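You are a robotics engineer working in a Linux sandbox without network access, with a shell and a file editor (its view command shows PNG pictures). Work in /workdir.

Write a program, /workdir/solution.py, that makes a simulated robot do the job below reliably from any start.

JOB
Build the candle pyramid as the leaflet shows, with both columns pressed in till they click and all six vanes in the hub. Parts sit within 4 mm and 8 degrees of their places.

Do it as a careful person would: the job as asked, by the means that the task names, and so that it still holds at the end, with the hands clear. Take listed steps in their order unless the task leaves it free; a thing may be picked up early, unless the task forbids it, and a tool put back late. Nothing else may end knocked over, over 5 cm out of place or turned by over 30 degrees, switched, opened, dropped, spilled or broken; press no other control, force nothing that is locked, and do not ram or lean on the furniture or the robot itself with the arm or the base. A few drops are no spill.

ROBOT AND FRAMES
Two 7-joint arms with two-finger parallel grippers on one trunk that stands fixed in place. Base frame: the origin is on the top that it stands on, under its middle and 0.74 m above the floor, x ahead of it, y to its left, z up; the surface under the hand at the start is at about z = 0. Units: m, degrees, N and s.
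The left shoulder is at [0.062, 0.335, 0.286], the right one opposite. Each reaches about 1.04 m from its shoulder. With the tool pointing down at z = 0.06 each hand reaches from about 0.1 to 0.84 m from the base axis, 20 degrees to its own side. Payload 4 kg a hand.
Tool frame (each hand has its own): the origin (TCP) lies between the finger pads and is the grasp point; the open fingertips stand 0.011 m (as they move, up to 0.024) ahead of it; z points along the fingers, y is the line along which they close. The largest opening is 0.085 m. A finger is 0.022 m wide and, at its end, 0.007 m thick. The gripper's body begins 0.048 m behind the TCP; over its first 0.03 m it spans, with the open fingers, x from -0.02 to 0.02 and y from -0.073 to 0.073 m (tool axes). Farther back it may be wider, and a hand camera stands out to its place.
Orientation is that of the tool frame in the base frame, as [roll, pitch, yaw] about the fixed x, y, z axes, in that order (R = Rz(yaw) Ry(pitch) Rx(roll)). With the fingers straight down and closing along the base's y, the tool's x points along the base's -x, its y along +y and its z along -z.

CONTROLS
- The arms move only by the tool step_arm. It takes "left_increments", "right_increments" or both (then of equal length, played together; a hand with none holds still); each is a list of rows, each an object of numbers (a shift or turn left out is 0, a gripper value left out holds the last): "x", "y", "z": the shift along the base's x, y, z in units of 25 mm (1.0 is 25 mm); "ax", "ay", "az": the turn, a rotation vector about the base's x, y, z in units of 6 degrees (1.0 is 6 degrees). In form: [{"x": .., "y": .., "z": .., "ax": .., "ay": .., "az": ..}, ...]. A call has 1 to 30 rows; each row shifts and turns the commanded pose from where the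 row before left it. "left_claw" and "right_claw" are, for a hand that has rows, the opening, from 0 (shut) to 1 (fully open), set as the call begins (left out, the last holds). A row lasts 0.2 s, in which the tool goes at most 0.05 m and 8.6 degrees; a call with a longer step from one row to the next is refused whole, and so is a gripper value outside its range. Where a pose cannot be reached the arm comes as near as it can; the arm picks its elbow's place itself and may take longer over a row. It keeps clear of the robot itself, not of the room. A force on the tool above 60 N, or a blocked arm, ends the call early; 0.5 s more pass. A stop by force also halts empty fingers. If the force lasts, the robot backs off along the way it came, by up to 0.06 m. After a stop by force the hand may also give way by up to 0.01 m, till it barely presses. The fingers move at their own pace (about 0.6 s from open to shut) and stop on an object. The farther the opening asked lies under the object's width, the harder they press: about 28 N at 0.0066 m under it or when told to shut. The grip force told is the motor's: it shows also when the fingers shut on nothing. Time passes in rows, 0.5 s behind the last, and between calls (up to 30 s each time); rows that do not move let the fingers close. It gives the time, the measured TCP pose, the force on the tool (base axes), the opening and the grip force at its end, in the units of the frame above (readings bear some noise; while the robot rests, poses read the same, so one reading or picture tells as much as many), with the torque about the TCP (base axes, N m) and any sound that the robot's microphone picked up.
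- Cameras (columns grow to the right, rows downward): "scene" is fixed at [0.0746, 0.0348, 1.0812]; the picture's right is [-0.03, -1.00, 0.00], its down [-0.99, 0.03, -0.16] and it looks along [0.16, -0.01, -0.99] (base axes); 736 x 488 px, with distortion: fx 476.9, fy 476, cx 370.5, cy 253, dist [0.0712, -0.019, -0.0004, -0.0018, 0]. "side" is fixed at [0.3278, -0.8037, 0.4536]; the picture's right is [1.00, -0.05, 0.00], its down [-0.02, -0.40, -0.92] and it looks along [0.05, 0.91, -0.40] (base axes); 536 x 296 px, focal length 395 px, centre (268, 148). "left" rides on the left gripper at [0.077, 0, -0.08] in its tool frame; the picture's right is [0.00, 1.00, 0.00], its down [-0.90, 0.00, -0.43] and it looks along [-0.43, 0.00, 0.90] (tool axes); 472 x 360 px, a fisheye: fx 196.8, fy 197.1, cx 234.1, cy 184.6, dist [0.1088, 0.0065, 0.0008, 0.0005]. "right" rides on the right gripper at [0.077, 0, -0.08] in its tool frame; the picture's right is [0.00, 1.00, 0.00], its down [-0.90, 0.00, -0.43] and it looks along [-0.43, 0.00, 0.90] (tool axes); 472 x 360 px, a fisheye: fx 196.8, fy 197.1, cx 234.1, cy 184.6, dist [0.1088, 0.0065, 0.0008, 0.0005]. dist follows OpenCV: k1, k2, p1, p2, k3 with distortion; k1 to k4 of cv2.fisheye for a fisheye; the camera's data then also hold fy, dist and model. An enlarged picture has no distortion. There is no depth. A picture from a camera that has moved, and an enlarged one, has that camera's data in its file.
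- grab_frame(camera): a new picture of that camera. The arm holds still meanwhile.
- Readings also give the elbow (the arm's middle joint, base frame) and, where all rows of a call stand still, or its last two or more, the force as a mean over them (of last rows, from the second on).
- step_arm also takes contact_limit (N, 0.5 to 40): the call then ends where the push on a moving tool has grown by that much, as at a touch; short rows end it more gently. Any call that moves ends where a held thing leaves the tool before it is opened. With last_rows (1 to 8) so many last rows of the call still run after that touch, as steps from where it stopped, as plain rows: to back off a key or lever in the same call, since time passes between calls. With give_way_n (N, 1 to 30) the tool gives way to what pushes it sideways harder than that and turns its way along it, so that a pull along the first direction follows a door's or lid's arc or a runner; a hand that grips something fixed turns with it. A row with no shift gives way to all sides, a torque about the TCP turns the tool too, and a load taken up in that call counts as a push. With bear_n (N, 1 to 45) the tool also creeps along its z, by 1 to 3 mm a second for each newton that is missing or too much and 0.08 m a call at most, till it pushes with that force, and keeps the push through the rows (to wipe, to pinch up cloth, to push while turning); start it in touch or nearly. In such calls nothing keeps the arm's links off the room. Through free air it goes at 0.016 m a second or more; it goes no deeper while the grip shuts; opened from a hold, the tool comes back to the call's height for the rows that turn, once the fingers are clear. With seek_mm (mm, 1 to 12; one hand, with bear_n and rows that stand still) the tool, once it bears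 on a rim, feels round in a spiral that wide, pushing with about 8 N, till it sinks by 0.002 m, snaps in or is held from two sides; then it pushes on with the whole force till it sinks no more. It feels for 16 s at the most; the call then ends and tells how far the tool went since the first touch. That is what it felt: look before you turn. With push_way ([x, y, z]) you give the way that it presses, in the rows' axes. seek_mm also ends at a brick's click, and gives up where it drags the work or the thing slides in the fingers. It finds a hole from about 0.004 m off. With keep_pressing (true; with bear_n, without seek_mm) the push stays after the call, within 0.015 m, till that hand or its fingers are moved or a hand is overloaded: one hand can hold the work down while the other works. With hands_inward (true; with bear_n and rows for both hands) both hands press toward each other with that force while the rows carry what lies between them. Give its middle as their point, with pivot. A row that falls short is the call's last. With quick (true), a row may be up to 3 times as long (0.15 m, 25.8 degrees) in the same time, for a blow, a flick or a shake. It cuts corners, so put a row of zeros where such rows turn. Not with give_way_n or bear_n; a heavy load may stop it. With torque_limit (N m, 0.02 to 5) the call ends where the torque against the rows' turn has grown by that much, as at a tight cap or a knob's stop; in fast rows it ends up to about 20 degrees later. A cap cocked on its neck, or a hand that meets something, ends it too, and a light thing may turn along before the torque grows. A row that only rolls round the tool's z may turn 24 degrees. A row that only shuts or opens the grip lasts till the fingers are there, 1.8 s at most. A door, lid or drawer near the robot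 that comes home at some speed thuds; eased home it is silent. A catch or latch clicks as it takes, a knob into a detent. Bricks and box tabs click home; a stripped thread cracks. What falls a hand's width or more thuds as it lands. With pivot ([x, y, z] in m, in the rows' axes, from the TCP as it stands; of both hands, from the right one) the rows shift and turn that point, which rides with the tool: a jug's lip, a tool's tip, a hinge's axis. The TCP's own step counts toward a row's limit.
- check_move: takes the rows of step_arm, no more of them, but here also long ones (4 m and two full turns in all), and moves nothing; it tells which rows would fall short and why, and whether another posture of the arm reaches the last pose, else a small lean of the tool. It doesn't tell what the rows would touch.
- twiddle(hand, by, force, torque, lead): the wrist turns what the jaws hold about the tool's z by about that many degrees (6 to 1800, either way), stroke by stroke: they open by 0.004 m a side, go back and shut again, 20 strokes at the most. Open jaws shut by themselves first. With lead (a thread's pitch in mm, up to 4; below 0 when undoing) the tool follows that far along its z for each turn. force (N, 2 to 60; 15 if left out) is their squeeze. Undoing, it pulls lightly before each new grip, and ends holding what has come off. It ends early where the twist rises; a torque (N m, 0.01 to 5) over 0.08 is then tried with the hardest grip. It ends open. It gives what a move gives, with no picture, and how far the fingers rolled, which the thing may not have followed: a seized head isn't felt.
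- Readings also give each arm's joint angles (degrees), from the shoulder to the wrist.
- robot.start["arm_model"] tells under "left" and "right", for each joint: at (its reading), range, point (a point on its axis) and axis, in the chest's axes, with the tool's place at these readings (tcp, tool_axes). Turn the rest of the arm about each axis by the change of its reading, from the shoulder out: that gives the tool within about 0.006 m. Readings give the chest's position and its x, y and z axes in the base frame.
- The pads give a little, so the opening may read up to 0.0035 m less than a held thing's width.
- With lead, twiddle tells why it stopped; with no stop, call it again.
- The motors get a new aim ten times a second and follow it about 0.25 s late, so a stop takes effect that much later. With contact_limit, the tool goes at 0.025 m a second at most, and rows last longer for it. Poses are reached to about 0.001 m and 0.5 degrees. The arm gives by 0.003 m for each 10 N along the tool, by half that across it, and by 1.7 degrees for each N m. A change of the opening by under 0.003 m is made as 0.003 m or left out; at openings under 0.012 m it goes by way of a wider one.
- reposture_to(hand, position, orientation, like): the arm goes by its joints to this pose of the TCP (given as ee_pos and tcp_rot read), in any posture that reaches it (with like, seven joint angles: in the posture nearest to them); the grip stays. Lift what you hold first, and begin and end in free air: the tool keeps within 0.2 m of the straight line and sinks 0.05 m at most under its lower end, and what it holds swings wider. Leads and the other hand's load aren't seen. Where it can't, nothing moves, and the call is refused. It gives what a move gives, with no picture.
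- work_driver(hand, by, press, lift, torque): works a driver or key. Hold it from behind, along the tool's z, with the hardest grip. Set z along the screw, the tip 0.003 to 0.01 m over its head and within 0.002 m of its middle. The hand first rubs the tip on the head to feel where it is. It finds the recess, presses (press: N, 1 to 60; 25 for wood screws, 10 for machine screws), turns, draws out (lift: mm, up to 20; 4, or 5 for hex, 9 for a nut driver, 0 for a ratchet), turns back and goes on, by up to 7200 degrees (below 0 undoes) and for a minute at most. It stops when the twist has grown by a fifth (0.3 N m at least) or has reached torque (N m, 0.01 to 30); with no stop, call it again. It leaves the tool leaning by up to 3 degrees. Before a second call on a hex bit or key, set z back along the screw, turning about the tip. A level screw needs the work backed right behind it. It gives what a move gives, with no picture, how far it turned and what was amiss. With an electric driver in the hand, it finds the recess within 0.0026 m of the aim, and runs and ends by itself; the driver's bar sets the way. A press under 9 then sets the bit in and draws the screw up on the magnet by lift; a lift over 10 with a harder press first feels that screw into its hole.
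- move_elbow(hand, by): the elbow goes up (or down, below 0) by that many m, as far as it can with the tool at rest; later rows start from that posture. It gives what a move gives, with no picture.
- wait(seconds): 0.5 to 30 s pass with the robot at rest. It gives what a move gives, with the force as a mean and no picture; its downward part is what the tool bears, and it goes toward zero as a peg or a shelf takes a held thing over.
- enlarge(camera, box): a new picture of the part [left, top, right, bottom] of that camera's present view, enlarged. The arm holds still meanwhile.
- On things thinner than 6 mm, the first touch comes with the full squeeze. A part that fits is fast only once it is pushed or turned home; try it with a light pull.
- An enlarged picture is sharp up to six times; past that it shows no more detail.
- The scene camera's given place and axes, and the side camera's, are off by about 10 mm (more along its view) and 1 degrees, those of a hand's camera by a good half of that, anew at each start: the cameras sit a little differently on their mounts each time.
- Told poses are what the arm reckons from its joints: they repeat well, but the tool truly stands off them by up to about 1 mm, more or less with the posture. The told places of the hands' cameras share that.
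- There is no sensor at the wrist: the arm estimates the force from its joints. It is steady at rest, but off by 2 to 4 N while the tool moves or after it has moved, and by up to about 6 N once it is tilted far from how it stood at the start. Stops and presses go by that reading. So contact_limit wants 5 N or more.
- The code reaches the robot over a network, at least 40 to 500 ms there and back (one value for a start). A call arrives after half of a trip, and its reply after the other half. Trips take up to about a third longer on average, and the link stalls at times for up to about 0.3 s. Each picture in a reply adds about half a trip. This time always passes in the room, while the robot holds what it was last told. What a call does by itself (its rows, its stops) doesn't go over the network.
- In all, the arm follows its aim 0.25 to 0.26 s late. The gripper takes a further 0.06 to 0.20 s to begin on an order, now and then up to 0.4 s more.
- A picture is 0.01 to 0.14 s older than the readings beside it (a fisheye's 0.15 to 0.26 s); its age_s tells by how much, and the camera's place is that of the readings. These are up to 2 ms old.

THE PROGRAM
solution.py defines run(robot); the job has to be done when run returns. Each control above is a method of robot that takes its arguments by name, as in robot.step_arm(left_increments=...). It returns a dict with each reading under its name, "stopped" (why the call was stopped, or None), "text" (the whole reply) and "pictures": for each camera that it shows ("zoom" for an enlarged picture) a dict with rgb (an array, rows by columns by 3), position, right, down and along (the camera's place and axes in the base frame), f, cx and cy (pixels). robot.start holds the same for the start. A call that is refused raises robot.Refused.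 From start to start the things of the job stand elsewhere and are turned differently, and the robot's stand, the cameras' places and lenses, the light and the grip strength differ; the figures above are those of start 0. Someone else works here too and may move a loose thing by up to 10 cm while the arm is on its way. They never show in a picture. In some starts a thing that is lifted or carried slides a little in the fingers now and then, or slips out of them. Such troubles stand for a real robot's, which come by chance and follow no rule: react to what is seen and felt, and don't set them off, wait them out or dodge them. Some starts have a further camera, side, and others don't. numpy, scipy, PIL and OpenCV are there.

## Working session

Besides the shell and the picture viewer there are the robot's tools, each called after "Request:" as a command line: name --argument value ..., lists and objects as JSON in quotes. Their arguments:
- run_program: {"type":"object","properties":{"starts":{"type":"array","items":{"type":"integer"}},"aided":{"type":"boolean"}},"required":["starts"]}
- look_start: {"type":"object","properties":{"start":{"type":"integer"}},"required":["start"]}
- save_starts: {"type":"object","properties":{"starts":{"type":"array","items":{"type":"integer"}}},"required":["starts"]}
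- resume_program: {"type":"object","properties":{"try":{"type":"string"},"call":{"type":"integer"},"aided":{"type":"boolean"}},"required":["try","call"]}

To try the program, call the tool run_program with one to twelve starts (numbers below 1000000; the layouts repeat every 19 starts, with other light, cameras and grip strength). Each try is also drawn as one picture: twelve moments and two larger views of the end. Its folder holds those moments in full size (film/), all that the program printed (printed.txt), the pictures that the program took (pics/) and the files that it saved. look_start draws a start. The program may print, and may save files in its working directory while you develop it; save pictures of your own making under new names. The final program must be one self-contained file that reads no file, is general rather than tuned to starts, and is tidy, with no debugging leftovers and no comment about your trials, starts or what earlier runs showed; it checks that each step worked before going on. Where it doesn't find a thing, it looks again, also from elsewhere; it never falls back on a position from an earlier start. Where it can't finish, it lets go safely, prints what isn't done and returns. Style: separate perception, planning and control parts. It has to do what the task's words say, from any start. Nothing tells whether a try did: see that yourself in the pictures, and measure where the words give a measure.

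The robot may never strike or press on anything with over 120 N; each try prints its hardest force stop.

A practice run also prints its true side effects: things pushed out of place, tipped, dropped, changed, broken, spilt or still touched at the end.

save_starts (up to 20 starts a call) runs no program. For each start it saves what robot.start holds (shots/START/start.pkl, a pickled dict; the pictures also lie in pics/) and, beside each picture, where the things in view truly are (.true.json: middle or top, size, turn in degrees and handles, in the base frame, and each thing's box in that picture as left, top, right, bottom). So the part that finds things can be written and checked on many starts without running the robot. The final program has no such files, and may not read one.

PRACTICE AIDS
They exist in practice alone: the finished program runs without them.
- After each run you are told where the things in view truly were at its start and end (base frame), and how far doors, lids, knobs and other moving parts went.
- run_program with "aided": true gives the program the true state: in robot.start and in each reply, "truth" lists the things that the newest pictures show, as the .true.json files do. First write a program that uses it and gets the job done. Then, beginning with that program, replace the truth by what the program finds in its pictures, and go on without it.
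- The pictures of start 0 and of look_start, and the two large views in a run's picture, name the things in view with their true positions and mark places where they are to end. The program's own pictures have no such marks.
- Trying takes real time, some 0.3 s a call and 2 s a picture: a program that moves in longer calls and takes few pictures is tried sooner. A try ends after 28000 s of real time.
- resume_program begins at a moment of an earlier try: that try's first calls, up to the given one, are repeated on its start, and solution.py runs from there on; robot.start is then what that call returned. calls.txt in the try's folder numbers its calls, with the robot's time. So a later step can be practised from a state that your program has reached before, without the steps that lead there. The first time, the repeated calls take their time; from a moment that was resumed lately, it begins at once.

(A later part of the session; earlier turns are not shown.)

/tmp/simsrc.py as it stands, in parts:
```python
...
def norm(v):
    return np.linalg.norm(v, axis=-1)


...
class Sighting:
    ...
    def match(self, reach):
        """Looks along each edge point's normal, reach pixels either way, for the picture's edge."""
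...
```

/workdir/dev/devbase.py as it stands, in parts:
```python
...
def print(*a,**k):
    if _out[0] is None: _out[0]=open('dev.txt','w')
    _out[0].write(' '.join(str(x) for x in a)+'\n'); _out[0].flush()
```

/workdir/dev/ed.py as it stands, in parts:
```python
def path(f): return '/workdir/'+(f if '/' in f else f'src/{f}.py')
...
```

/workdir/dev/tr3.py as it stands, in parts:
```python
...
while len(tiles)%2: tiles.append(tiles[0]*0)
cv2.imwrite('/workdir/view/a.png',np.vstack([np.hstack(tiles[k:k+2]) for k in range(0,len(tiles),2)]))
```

Request:
run_program --starts '[63,45,73,74,57,65]'

```text
start 63: the program ran to its end; ended at 1711 s after 922 calls; force stops 0; side effects: none; picture: runs/028_start63/film.png
truly, at the start (base frame, m): round pyramid base middle [0.307, -0.078, 0.015], turned -90.0 degrees; red column knob middle [0.143, -0.222, 0.009], turned 30.0 degrees; red column knob middle [0.057, -0.408, 0.009], turned 7.0 degrees; white turntable middle [0.598, -0.339, 0.095], turned -143.0 degrees; small toadstool middle [0.435, -0.219, 0.009], turned -91.0 degrees; small fir tree middle [0.315, -0.494, 0.009], turned -149.0 degrees; small fir tree middle [0.177, -0.277, 0.027], turned -155.0 degrees; red candle middle [0.354, -0.367, 0.034], turned -77.0 degrees; red candle middle [0.367, -0.421, 0.034], turned -77.0 degrees; red candle middle [0.412, -0.353, 0.034], turned -77.0 degrees; red candle middle [0.425, -0.407, 0.034], turned -77.0 degrees; cross bar middle [0.466, -0.044, 0.005], turned -99.0 degrees; red vane hub middle [0.123, -0.105, 0.011], turned -52.0 degrees; wooden vane middle [0.272, 0.202, 0.021], turned 90.0 degrees; wooden vane middle [0.139, 0.201, 0.007], turned -14.0 degrees; wooden vane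 middle [0.342, 0.202, 0.021], turned 90.0 degrees
truly, at the end (base frame, m): round pyramid base middle [0.308, -0.074, 0.015], turned -90.0 degrees; red column knob middle [0.308, -0.138, 0.161], turned 43.0 degrees; red column knob middle [0.309, -0.009, 0.161], turned 98.0 degrees; white turntable middle [0.309, -0.073, 0.099], turned -90.0 degrees; small toadstool middle [0.321, -0.052, 0.044], turned 93.0 degrees; small fir tree middle [0.284, -0.073, 0.053], turned -134.0 degrees; small fir tree middle [0.321, -0.095, 0.053], turned 71.0 degrees; red candle middle [0.255, -0.028, 0.046], turned 26.0 degrees; red candle middle [0.362, -0.118, 0.046], turned -75.0 degrees; red candle middle [0.362, -0.029, 0.046], turned -153.0 degrees; red candle middle [0.255, -0.118, 0.046], turned -134.0 degrees; cross bar middle [0.309, -0.073, 0.146], turned -90.0 degrees; red vane hub middle [0.308, -0.074, 0.189], turned -44.0 degrees; wooden vane middle [0.294, -0.132, 0.2], turned -104.0 degrees; wooden vane middle [0.352, -0.115, 0.2], turned -44.0 degrees; wooden vane middle [0.366, -0.057, 0.2], turned 16.0 degrees

start 45: the program ran to its end; ended at 1582 s after 799 calls; force stops 0; side effects: none; picture: runs/028_start45/film.png
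truly, at the start (base frame, m): round pyramid base middle [0.34, 0.093, 0.015], turned -90.0 degrees; red column knob middle [0.232, -0.029, 0.009], turned 141.0 degrees; red column knob middle [0.087, -0.118, 0.009], turned -151.0 degrees; white turntable middle [0.56, -0.087, 0.095], turned 38.0 degrees; small toadstool middle [0.178, 0.032, 0.018], turned 81.0 degrees; small fir tree middle [0.506, 0.031, 0.027], turned 129.0 degrees; small fir tree middle [0.237, -0.198, 0.027], turned -108.0 degrees; red candle middle [0.376, -0.176, 0.034], turned -90.0 degrees; red candle middle [0.377, -0.231, 0.034], turned -90.0 degrees; red candle middle [0.436, -0.176, 0.034], turned -90.0 degrees; red candle middle [0.437, -0.231, 0.034], turned -90.0 degrees; cross bar middle [0.48, 0.102, 0.005], turned -92.0 degrees; red vane hub middle [0.267, 0.253, 0.011], turned 72.0 degrees; wooden vane middle [0.301, 0.434, 0.021], turned 89.0 degrees; wooden vane middle [0.159, 0.15, 0.006], turned 171.0 degrees; wooden vane middle [0.371, 0.433, 0.021], turned 89.0 degrees
truly, at the end (base frame, m): round pyramid base middle [0.339, 0.092, 0.015], turned -90.0 degrees; red column knob middle [0.339, 0.157, 0.16], turned 156.0 degrees; red column knob middle [0.339, 0.028, 0.16], turned -99.0 degrees; white turntable middle [0.339, 0.092, 0.099], turned -31.0 degrees; small toadstool middle [0.326, 0.071, 0.044], turned -5.0 degrees; small fir tree middle [0.327, 0.114, 0.053], turned 118.0 degrees; small fir tree middle [0.363, 0.092, 0.052], turned 153.0 degrees; red candle middle [0.393, 0.048, 0.046], turned -57.0 degrees; red candle middle [0.285, 0.138, 0.046], turned -66.0 degrees; red candle middle [0.285, 0.048, 0.046], turned 161.0 degrees; red candle middle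 [0.392, 0.138, 0.046], turned 177.0 degrees; cross bar middle [0.338, 0.093, 0.146], turned -90.0 degrees; red vane hub middle [0.339, 0.092, 0.189], turned -44.0 degrees; wooden vane middle [0.296, 0.134, 0.2], turned 136.0 degrees; wooden vane middle [0.325, 0.034, 0.2], turned -104.0 degrees; wooden vane middle [0.397, 0.109, 0.2], turned 16.0 degrees

start 73: the program ran to its end; ended at 1852 s after 945 calls; force stops 0; side effects: none; picture: runs/028_start73/film.png
truly, at the start (base frame, m): round pyramid base middle [0.282, -0.045, 0.015], turned -90.0 degrees; red column knob middle [0.111, -0.253, 0.009], turned -173.0 degrees; red column knob middle [0.149, -0.3, 0.009], turned 88.0 degrees; white turntable middle [0.403, -0.204, 0.099], turned -89.0 degrees; small toadstool middle [0.268, -0.403, 0.018], turned -112.0 degrees; small fir tree middle [0.486, -0.026, 0.018], turned 173.0 degrees; small fir tree middle [0.194, -0.25, 0.027], turned -145.0 degrees; red candle middle [0.342, -0.303, 0.034], turned -89.0 degrees; red candle middle [0.343, -0.358, 0.034], turned -89.0 degrees; red candle middle [0.402, -0.302, 0.034], turned -89.0 degrees; red candle middle [0.403, -0.357, 0.034], turned -89.0 degrees; cross bar middle [0.453, -0.044, 0.005], turned -83.0 degrees; red vane hub middle [0.066, -0.082, 0.011], turned -168.0 degrees; wooden vane middle [0.065, 0.197, 0.007], turned -157.0 degrees; wooden vane middle [0.107, 0.047, 0.007], turned -94.0 degrees; wooden vane middle [0.199, 0.104, 0.007], turned -31.0 degrees
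truly, at the end (base frame, m): round pyramid base middle [0.281, -0.044, 0.015], turned -90.0 degrees; red column knob middle [0.281, -0.109, 0.16], turned -159.0 degrees; red column knob middle [0.282, 0.02, 0.161], turned -113.0 degrees; white turntable middle [0.282, -0.044, 0.099], turned -88.0 degrees; small toadstool middle [0.293, -0.022, 0.044], turned 11.0 degrees; small fir tree middle [0.257, -0.045, 0.053], turned -151.0 degrees; small fir tree middle [0.295, -0.065, 0.053], turned 128.0 degrees; red candle middle [0.335, -0.089, 0.046], turned -60.0 degrees; red candle middle [0.228, 0.001, 0.046], turned 89.0 degrees; red candle middle [0.335, 0.001, 0.046], turned -14.0 degrees; red candle middle [0.228, -0.089, 0.046], turned -26.0 degrees; cross bar middle [0.281, -0.044, 0.146], turned -90.0 degrees; red vane hub middle [0.282, -0.045, 0.189], turned -101.0 degrees; wooden vane middle [0.225, -0.064, 0.2], turned -161.0 degrees; wooden vane middle [0.271, -0.104, 0.2], turned -101.0 degrees; wooden vane middle [0.236, -0.005, 0.2], turned 139.0 degrees

start 74: the program ran to its end; ended at 1681 s after 886 calls; force stops 0; side effects: none; picture: runs/028_start74/film.png
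truly, at the start (base frame, m): round pyramid base middle [0.334, 0.193, 0.015], turned -90.0 degrees; red column knob middle [0.402, -0.163, 0.009], turned 165.0 degrees; red column knob middle [0.218, 0.031, 0.009], turned 23.0 degrees; white turntable middle [0.548, -0.112, 0.095], turned 76.0 degrees; small toadstool middle [0.557, 0.004, 0.018], turned 105.0 degrees; small fir tree middle [0.149, -0.044, 0.027], turned 95.0 degrees; small fir tree middle [0.176, 0.141, 0.027], turned -128.0 degrees; red candle middle [0.392, -0.055, 0.034], turned -90.0 degrees; red candle middle [0.392, -0.11, 0.034], turned -90.0 degrees; red candle middle [0.452, -0.055, 0.034], turned -90.0 degrees; red candle middle [0.452, -0.11, 0.034], turned -90.0 degrees; cross bar middle [0.464, 0.19, 0.005], turned -92.0 degrees; red vane hub middle [0.157, -0.176, 0.011], turned 77.0 degrees; wooden vane middle [0.128, 0.473, 0.006], turned 145.0 degrees; wooden vane middle [0.171, 0.335, 0.006], turned -51.0 degrees; wooden vane middle [0.476, 0.475, 0.007], turned 80.0 degrees
truly, at the end (base frame, m): round pyramid base middle [0.332, 0.196, 0.015], turned -90.0 degrees; red column knob middle [0.332, 0.259, 0.16], turned 126.0 degrees; red column knob middle [0.333, 0.132, 0.161], turned 5.0 degrees; white turntable middle [0.332, 0.196, 0.099], turned -151.0 degrees; small toadstool middle [0.32, 0.175, 0.044], turned 158.0 degrees; small fir tree middle [0.357, 0.195, 0.052], turned 83.0 degrees; small fir tree middle [0.32, 0.218, 0.053], turned 43.0 degrees; red candle middle [0.386, 0.151, 0.046], turned -57.0 degrees; red candle middle [0.279, 0.15, 0.046], turned 90.0 degrees; red candle middle [0.386, 0.241, 0.046], turned -15.0 degrees; red candle middle [0.279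, 0.24, 0.046], turned -14.0 degrees; cross bar middle [0.332, 0.196, 0.146], turned -90.0 degrees; red vane hub middle [0.333, 0.196, 0.189], turned 59.0 degrees; wooden vane middle [0.393, 0.195, 0.2], turned -1.0 degrees; wooden vane middle [0.361, 0.143, 0.2], turned -61.0 degrees; wooden vane middle [0.364, 0.247, 0.2], turned 59.0 degrees

start 57: the program ran to its end; ended at 1796 s after 888 calls; force stops 0; side effects: none; picture: runs/028_start57/film.png
truly, at the start (base frame, m): round pyramid base middle [0.332, 0.002, 0.015], turned -89.0 degrees; red column knob middle [0.159, -0.2, 0.009], turned 133.0 degrees; red column knob middle [0.102, -0.243, 0.009], turned 70.0 degrees; white turntable middle [0.57, -0.209, 0.095], turned -176.0 degrees; small toadstool middle [0.509, -0.014, 0.018], turned -162.0 degrees; small fir tree middle [0.218, -0.131, 0.027], turned -27.0 degrees; small fir tree middle [0.204, -0.3, 0.027], turned -117.0 degrees; red candle middle [0.379, -0.257, 0.034], turned -91.0 degrees; red candle middle [0.378, -0.312, 0.034], turned -91.0 degrees; red candle middle [0.439, -0.258, 0.034], turned -91.0 degrees; red candle middle [0.438, -0.313, 0.034], turned -91.0 degrees; cross bar middle [0.484, 0.009, 0.005], turned -94.0 degrees; red vane hub middle [0.135, -0.126, 0.011], turned 92.0 degrees; wooden vane middle [0.422, 0.416, 0.006], turned 151.0 degrees; wooden vane middle [0.16, 0.268, 0.006], turned 6.0 degrees; wooden vane middle [0.201, 0.16, 0.007], turned -102.0 degrees
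truly, at the end (base frame, m): round pyramid base middle [0.332, 0.001, 0.015], turned -89.0 degrees; red column knob middle [0.334, -0.063, 0.16], turned 158.0 degrees; red column knob middle [0.33, 0.065, 0.16], turned 36.0 degrees; white turntable middle [0.331, 0.001, 0.099], turned 91.0 degrees; small toadstool middle [0.318, 0.022, 0.044], turned -161.0 degrees; small fir tree middle [0.319, -0.021, 0.053], turned 140.0 degrees; small fir tree middle [0.356, 0.002, 0.053], turned -122.0 degrees; red candle middle [0.387, -0.042, 0.046], turned -55.0 degrees; red candle middle [0.277, 0.045, 0.046], turned 75.0 degrees; red candle middle [0.384, 0.048, 0.046], turned 1.0 degrees; red candle middle [0.279, -0.045, 0.046], turned 52.0 degrees; cross bar middle [0.331, 0.001, 0.146], turned -89.0 degrees; red vane hub middle [0.331, 0.001, 0.189], turned 138.0 degrees; wooden vane middle [0.344, 0.06, 0.2], turned 78.0 degrees; wooden vane middle [0.376, -0.039, 0.2], turned -42.0 degrees; wooden vane middle [0.319, -0.058, 0.2], turned -102.0 degrees

start 65: the program ran to its end; ended at 1497 s after 810 calls; force stops 0; side effects: none; picture: runs/028_start65/film.png
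truly, at the start (base frame, m): round pyramid base middle [0.282, 0.055, 0.015], turned -90.0 degrees; red column knob middle [0.165, -0.205, 0.009], turned 104.0 degrees; red column knob middle [0.136, -0.339, 0.009], turned 53.0 degrees; white turntable middle [0.098, -0.123, 0.095], turned -75.0 degrees; small toadstool middle [0.419, 0.05, 0.028], turned 107.0 degrees; small fir tree middle [0.358, -0.303, 0.027], turned -62.0 degrees; small fir tree middle [0.186, -0.155, 0.027], turned 0.0 degrees; red candle middle [0.336, -0.193, 0.034], turned -87.0 degrees; red candle middle [0.338, -0.248, 0.034], turned -87.0 degrees; red candle middle [0.396, -0.19, 0.034], turned -87.0 degrees; red candle middle [0.398, -0.245, 0.034], turned -87.0 degrees; cross bar middle [0.43, 0.048, 0.005], turned -88.0 degrees; red vane hub middle [0.11, -0.02, 0.011], turned -72.0 degrees; wooden vane middle [0.254, 0.436, 0.006], turned 70.0 degrees; wooden vane middle [0.039, 0.115, 0.007], turned -134.0 degrees; wooden vane middle [0.494, 0.401, 0.006], turned -91.0 degrees
truly, at the end (base frame, m): round pyramid base middle [0.282, 0.055, 0.015], turned -90.0 degrees; red column knob middle [0.282, -0.009, 0.16], turned 81.0 degrees; red column knob middle [0.283, 0.119, 0.16], turned 45.0 degrees; white turntable middle [0.282, 0.055, 0.099], turned 152.0 degrees; small toadstool middle [0.294, 0.077, 0.044], turned -127.0 degrees; small fir tree middle [0.257, 0.054, 0.052], turned 31.0 degrees; small fir tree middle [0.296, 0.034, 0.053], turned -131.0 degrees; red candle middle [0.336, 0.01, 0.046], turned -153.0 degrees; red candle middle [0.229, 0.1, 0.046], turned -73.0 degrees; red candle middle [0.228, 0.01, 0.046], turned 170.0 degrees; red candle middle [0.336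, 0.1, 0.046], turned 150.0 degrees; cross bar middle [0.282, 0.055, 0.146], turned -90.0 degrees; red vane hub middle [0.282, 0.055, 0.189], turned -103.0 degrees; wooden vane middle [0.34, 0.073, 0.2], turned 18.0 degrees; wooden vane middle [0.327, 0.015, 0.2], turned -43.0 degrees; wooden vane middle [0.238, 0.096, 0.2], turned 137.0 degrees
```

```bash
cd /workdir; for d in runs/028_*; do echo "== $d"; grep -E "Setback|REFUSED|built|Not fitted|END|Traceback|>> call" $d/dev.txt | grep -v "heard: snap" | cut -c1-150; grep -c "heard: snap" $d/dev.txt; done
```

```text
== runs/028_start45
The pyramid is built.
END real 1829 cpu 122 calls 799
2
== runs/028_start57
Setback: the turntable and its seat weren't seen well.
Setback: the vane isn't where it was.
The pyramid is built.
END real 2118 cpu 148 calls 888
2
== runs/028_start63
Setback: the toadstool can't be brought to its place as it is held.
  >> REFUSED call 661 reposture_to {'hand': '', 'position': [0.123, -0.104, 0.43], 'orientation': [179.996, 0.03, -52.498], 'like': [56.883, 21.078, -
  >> REFUSED call 664 reposture_to {'hand': '', 'position': [0.123, -0.104, 0.084], 'orientation': [179.996, 0.03, -52.498], 'like': [81.679, 34.179, 
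The pyramid is built.
END real 2002 cpu 152 calls 922
2
== runs/028_start65
The pyramid is built.
END real 1799 cpu 165 calls 810
2
== runs/028_start73
Setback: no bar could be taken.
Setback: the vane isn't where it was.
The pyramid is built.
END real 2046 cpu 179 calls 945
2
== runs/028_start74
Setback: the knob isn't where it was.
Setback: the right hand found no way to the vane.
Setback: the right hand found no way to the vane.
The pyramid is built.
END real 1966 cpu 193 calls 886
2
```

View /workdir/runs/028_start63/film.png

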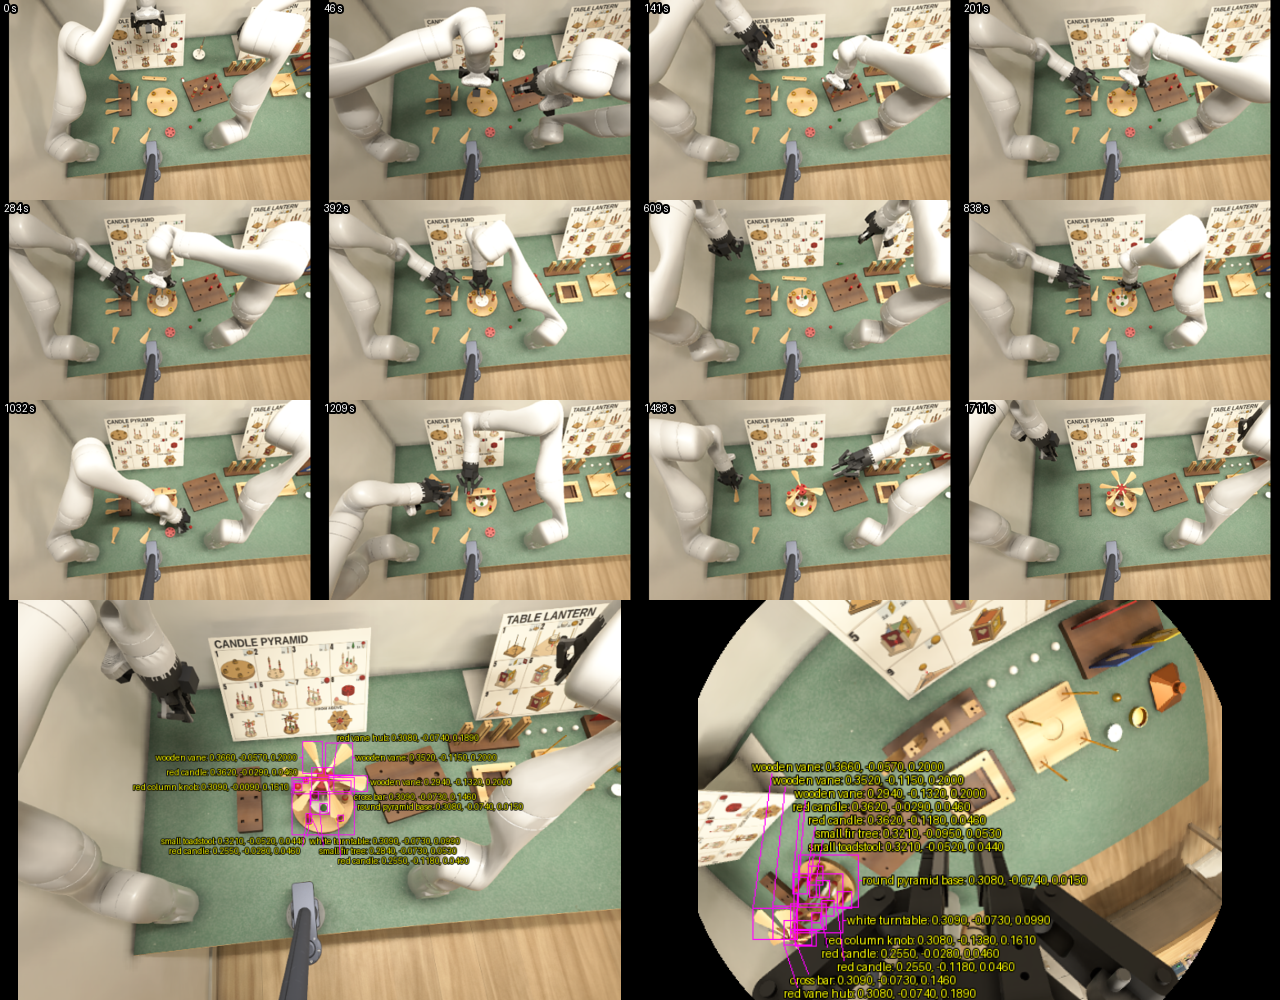

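```bash
cd /workdir/dev; cat > fin.py <<'E'
"""fin.py RUNNO: the last two inspection pictures of each start, and the worst offsets"""
import pickle,glob,sys,cv2,numpy as np,re,os
ims=[]
for d in sorted(glob.glob(f'/workdir/runs/{sys.argv[1]}_*')):
    fs=sorted(glob.glob(d+'/pics/*zoom*.png'),key=lambda f:int(re.match(r'\d+',os.path.basename(f))[0]))
    for f in (fs[-3],fs[-1]):
        im=cv2.resize(cv2.imread(f),(330,330)); cv2.putText(im,d.split('start')[1],(4,18),0,.6,(0,0,255),2); ims.append(im)
    if os.path.exists(d+'/dev.txt'):
        t=open(d+'/dev.txt').read().split('INSPECT')[-1]; R=np.array([[float(x) for x in m.split()] for m in re.findall(r'^    \w+ \[(.*?)\]',t,re.M)]); print(d[-10:],len(R),'worst mm %.1f deg %.1f'%(np.linalg.norm(R[:,:3],axis=1).max(),np.linalg.norm(R[:,3:],axis=1).max()))
while len(ims)%4: ims.append(ims[0]*0)
cv2.imwrite('/workdir/view/a.png',np.vstack([np.hstack(ims[k:k+4]) for k in range(0,len(ims),4)]))
E
ls ../runs/028_start63/pics | tail -4; python3 fin.py 028; cd ..; grep -n -B22 -A12 "weren't seen well" runs/028_start57/dev.txt | cut -c1-175; grep -A14 "no bar could" runs/028_start73/dev.txt | cut -c1-150 | grep -v "^    "; grep REFUSED runs/028_start63/dev.txt
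```

```text
976_zoom.json
976_zoom.png
979_zoom.json
979_zoom.png
28_start45 20 worst mm 1.2 deg 3.0
28_start57 20 worst mm 1.2 deg 3.0
28_start63 20 worst mm 1.2 deg 3.1
28_start65 20 worst mm 2.2 deg 3.1
28_start73 20 worst mm 2.6 deg 3.0
28_start74 20 worst mm 1.2 deg 3.3
30- entered t236 c106 off [ 0.  -0.2  7. ]
31-  press t238 c107 asked -4.5 got [ 0.1 -0.1 -3.9] Fmax [ 1.6 -1.2  0. ] F [ 1.6 -1.2  0. ] 
32-  press t242 c109 asked -3.7 got [-0.3  0.1 -1.3] Fmax [ 1.5 -1.6  3.2] F [ 1.  -0.4 -0.7] 
33-  press t246 c111 asked -4.9 got [0.2 0.2 0.1] Fmax [ 0.4 -0.6  6.3] F [ 0.3  1.5 -1.4] 
34-  press t250 c113 asked -8.2 got [ 0.3 -0.3 -0.3] Fmax [ 0.   0.4 13.1] F [-0.9  1.  -0.4] 
35-  >> call 114 step_arm t=254 None ['heard: snap']
36-  press t256 c115 asked -13.1 got [-0.4  0.1 -1.8] Fmax [-1.1 -2.2 16.4] F [ 0.5  0.7 -1.3] 
37- inserted t256 c115 clicked True off [-0.9  0.  -0.2] F [ 0.5  0.7 -1.3]
38- meas rl sup 0.72 0.76 0.76 part [ 0.4 -0.9 -0.3 -0.  -0.1  1.3] guide [-0.9  0.8  0.1 -0.   0.   0.2] off [ 0.  -0.1 -0.6] 0.2 pic 45
39-
40-PLAN t260 c119 turntable [ 569.9 -209.2   94.8] lean 0 right Seat cost 0/21 tilt 0 side 19 cpu 35
41- confirm 0.95 [ 0.4 -0.2 -0.1] 0.2 pic 47
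42- picked t276 c127 opening 6.1
43- meas r sup 0.23 0.77 0.77 part [-0.2 -3.9 -0.8 -1.   0.1 -0.6] guide [-0.5  0.9 -0.6 -0.  -0.  -0.1] off [ 3.6  3.5 87.7] 1.0 pic 48
44- watch True t291 c132 side 61 (own 47) elev 16 dist 0.23 cpu 0.5
45- meas rl sup 0.26 0.42 0.42 part [ 0.7 -2.3 -1.5 -0.3 -0.1 -0.4] guide [ 0.2 -0.2  0.1  0.   0.   0. ] off [ 1.1  1.6 28.5] 0.4 pic 49
46- watch True t298 c136 side 81 (own 47) elev 28 dist 0.23 cpu 1.3
47- meas rl sup 0.14 0.49 0.49 part [ 0.6 -3.4  1.  -1.2 -0.2 -0.2] guide [ 0.  -0.1  0.   0.  -0.  -0. ] off [ 2.1  2.2 30.9] 1.3 pic 51
48- watch True t306 c140 side 41 (own 47) elev 28 dist 0.23 cpu 1.3
49- meas rl sup 0.19 0.36 0.36 part [ 0.5 -2.4  0.9 -0.7 -0.1 -0.7] guide [0. 0. 0. 0. 0. 0.] off [ 2.2  2.2 30.5] 0.8 pic 53
50- meas rl sup 0.22 0.00 0.00 part [-1.1 -8.2  1.7 -3.5  0.2 -0.8] guide [0. 0. 0. 0. 0. 0.] off [ 7.9  0.2 70.9] 3.2 pic 55
51- LOSE turntable held [160.6 -21.5  94.6]
52:Setback: the turntable and its seat weren't seen well.
53- park right True t331 c151
54- park left True t345 c158
55-INSPECT t348 c160 pics 57 .. 60 cpu 48
56-    column [-0.1  0.2 -0.5 -0.2 -0.   0. ] 0.84 
57-    column [ 0.  -0.1 -0.6 -0.   0.  -0. ] 0.83 
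58-SURVEY t368 c167 lost [] ba78 ho96 ra96 tu88 hu94 ba93 co83 co84 va93 va93 va91 va91 va88 va85 ca95 ca95 ca92 ca91 tr74 tr72 to83 kn97 kn91 cpu 51
59-
60-PLAN t368 c167 turntable [166.5 -19.   95. ] lean 0 left Seat cost 0/22 tilt 0 side 63 cpu 51
61- confirm 0.92 [-0.1  0.5 -0.1] 0.5 pic 64
62- picked t385 c175 opening 6.1
63- meas l sup 0.74 0.68 0.68 part [-1.7  1.6 -0.7  0.3  0.4 -0.5] guide [-0.   0.3 -0.   0.  -0.   0. ] off [ 0.8 -2.5 87.5] 0.6 pic 65
64- watch True t398 c182 side -40 (own 77) elev 25 dist 0.24 cpu 0.6
Setback: no bar could be taken.
 park left True t975 c519
INSPECT t977 c521 pics 171 .. 174 cpu 106

PLAN t977 c521 bar [452.4 -44.3   5.1] lean 0 right Spot cost 49/174 tilt 0 side -83 cpu 107
  >> REFUSED call 661 reposture_to {'hand': '', 'position': [0.123, -0.104, 0.43], 'orientation': [179.996, 0.03, -52.498], 'like': [56.883, 21.078, -41.41, 62.339, 14.011, 101.223, -41.06]} left {'left': [-53.0, -14.0, -89.0, 82.0, -25.0, 94.0, -52.0], 'right': [14.0, 44.0, -29.0, 81.0, -15.0, 87.0, -48.0]} reposture_to was refused: it found no way there; nothing moved
  >> REFUSED call 664 reposture_to {'hand': '', 'position': [0.123, -0.104, 0.084], 'orientation': [179.996, 0.03, -52.498], 'like': [81.679, 34.179, 0.0, 105.652, -0.028, 40.194, -29.159]} left {'left': [-59.0, -14.0, -92.0, 81.0, -26.0, 95.0, -49.0], 'right': [-48.0, 20.0, -15.0, 73.0, 5.0, 88.0, 22.0]} reposture_to was refused: it found no way there; nothing moved
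```

View /workdir/view/a.png

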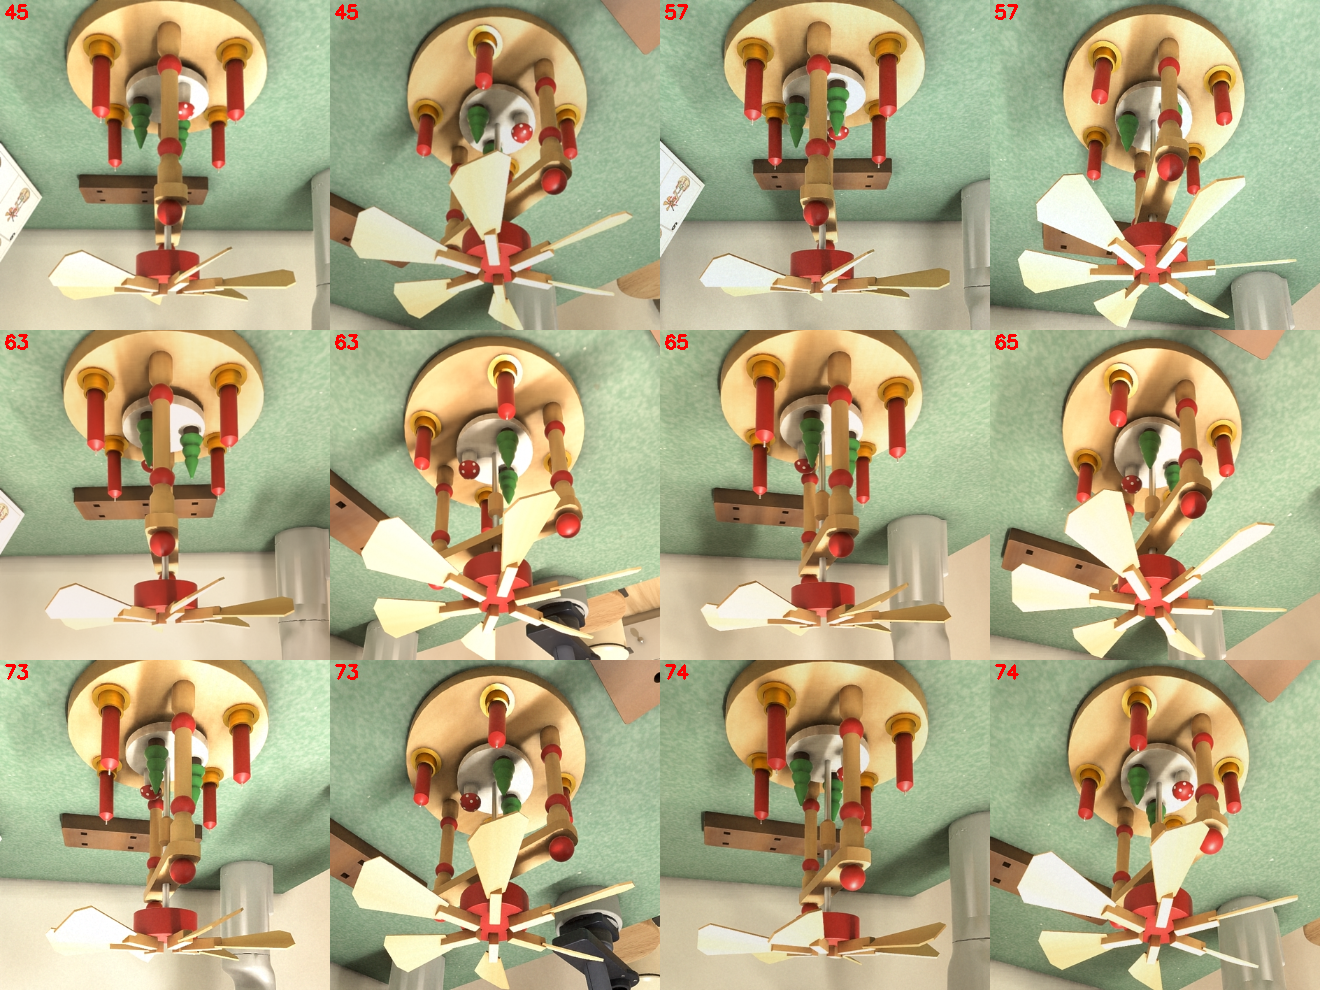

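```bash
cd /workdir; ls; wc -l src/*.py; ls dev; ls runs | tail -20; cat dev/build.py
```

```text
dev
pics
runs
shots
solution.py
src
start0
view
   149 src/a_geometry.py
   154 src/b_shapes_core.py
   146 src/c_kit.py
   252 src/d_fit.py
   149 src/e_room.py
   439 src/f_find.py
   307 src/g_motion.py
   502 src/h_grasp.py
   167 src/i_control.py
   105 src/j_mover.py
   217 src/k_scout.py
   299 src/l_fitter.py
   198 src/m_job.py
  3084 total
base.py
build.py
c1.py
c2.py
cf.py
col.py
d1.py
d10.py
d11.py
d12.py
d13.py
d14.py
d15.py
d16.py
d17.py
d18.py
d19.py
d2.py
d3.py
d4.py
d5.py
d6.py
d7.py
d8.py
d9.py
dbg.py
devbase.py
drop.py
dropall.sh
e1.py
e2.py
e3.py
e4.py
e5.py
e6.py
e7.py
e8.py
e9.py
e_1.py
ed.py
el.py
el2.py
exp.py
f1.py
f2.py
fake.py
fin.py
ins.py
ins2.py
ins3.py
k0.py
k1.py
kin.py
kn.py
lg.py
load.py
mont.py
mv.py
p1.py
p2.py
p3.py
p4.py
p5.py
p6.py
r1.py
rp.py
s1.py
sh1.py
sh2.py
sh3.py
show.py
sim.py
simall.sh
sm.py
sv.py
sv2.py
t1.py
tools.py
tr1.py
tr2.py
tr3.py
trace.py
v1.py
v2.py
v3.py
v4.py
v5.py
v6.py
v7.py
vs.py
w1.py
wl.py
x1.py
x2.py
x3.py
sim_017_start19
sim_017_start20
sim_017_start21
sim_017_start22
sim_017_start23
sim_017_start24
sim_017_start25
sim_017_start26
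sim_018_start27
sim_018_start28
sim_018_start29
sim_018_start30
sim_018_start31
sim_018_start32
sim_018_start33
sim_018_start35
sim_018_start36
sim_018_start37
sim_023_start53
sim_023_start55
import sys,glob
src=''.join(open(f).read() for f in sorted(glob.glob('/workdir/src/*.py')))
for f in sys.argv[1:]: src+='\n\n'+open('/workdir/dev/'+f).read()
compile(src,'s','exec'); open('/workdir/solution.py','w').write(src); print(len(src.split('\n')),'lines')
```

```bash
cd /workdir/dev; grep -n -i -E "turntable" ../runs/028_start57/dev.txt | head -60; cat ../runs/028_start57/printed.txt | head -40
```

```text
40:PLAN t260 c119 turntable [ 569.9 -209.2   94.8] lean 0 right Seat cost 0/21 tilt 0 side 19 cpu 35
51: LOSE turntable held [160.6 -21.5  94.6]
52:Setback: the turntable and its seat weren't seen well.
60:PLAN t368 c167 turntable [166.5 -19.   95. ] lean 0 left Seat cost 0/22 tilt 0 side 63 cpu 51
92:PLAN t484 c232 turntable [331.6   0.6  98.7] lean 0 left NoneType cost 0/13 tilt 0 side -43 cpu 57
110:PLAN t568 c273 turntable [330.6   1.9  98.6] lean 0 left NoneType cost 0/10 tilt 0 side -45 cpu 61
203:    turntable [-0.2 -0.1 -0.1 -0.   0.1 -0. ] 0.91 
403:    turntable [-0.   0.1 -0.   0.   0.  -0. ] 0.91 
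```

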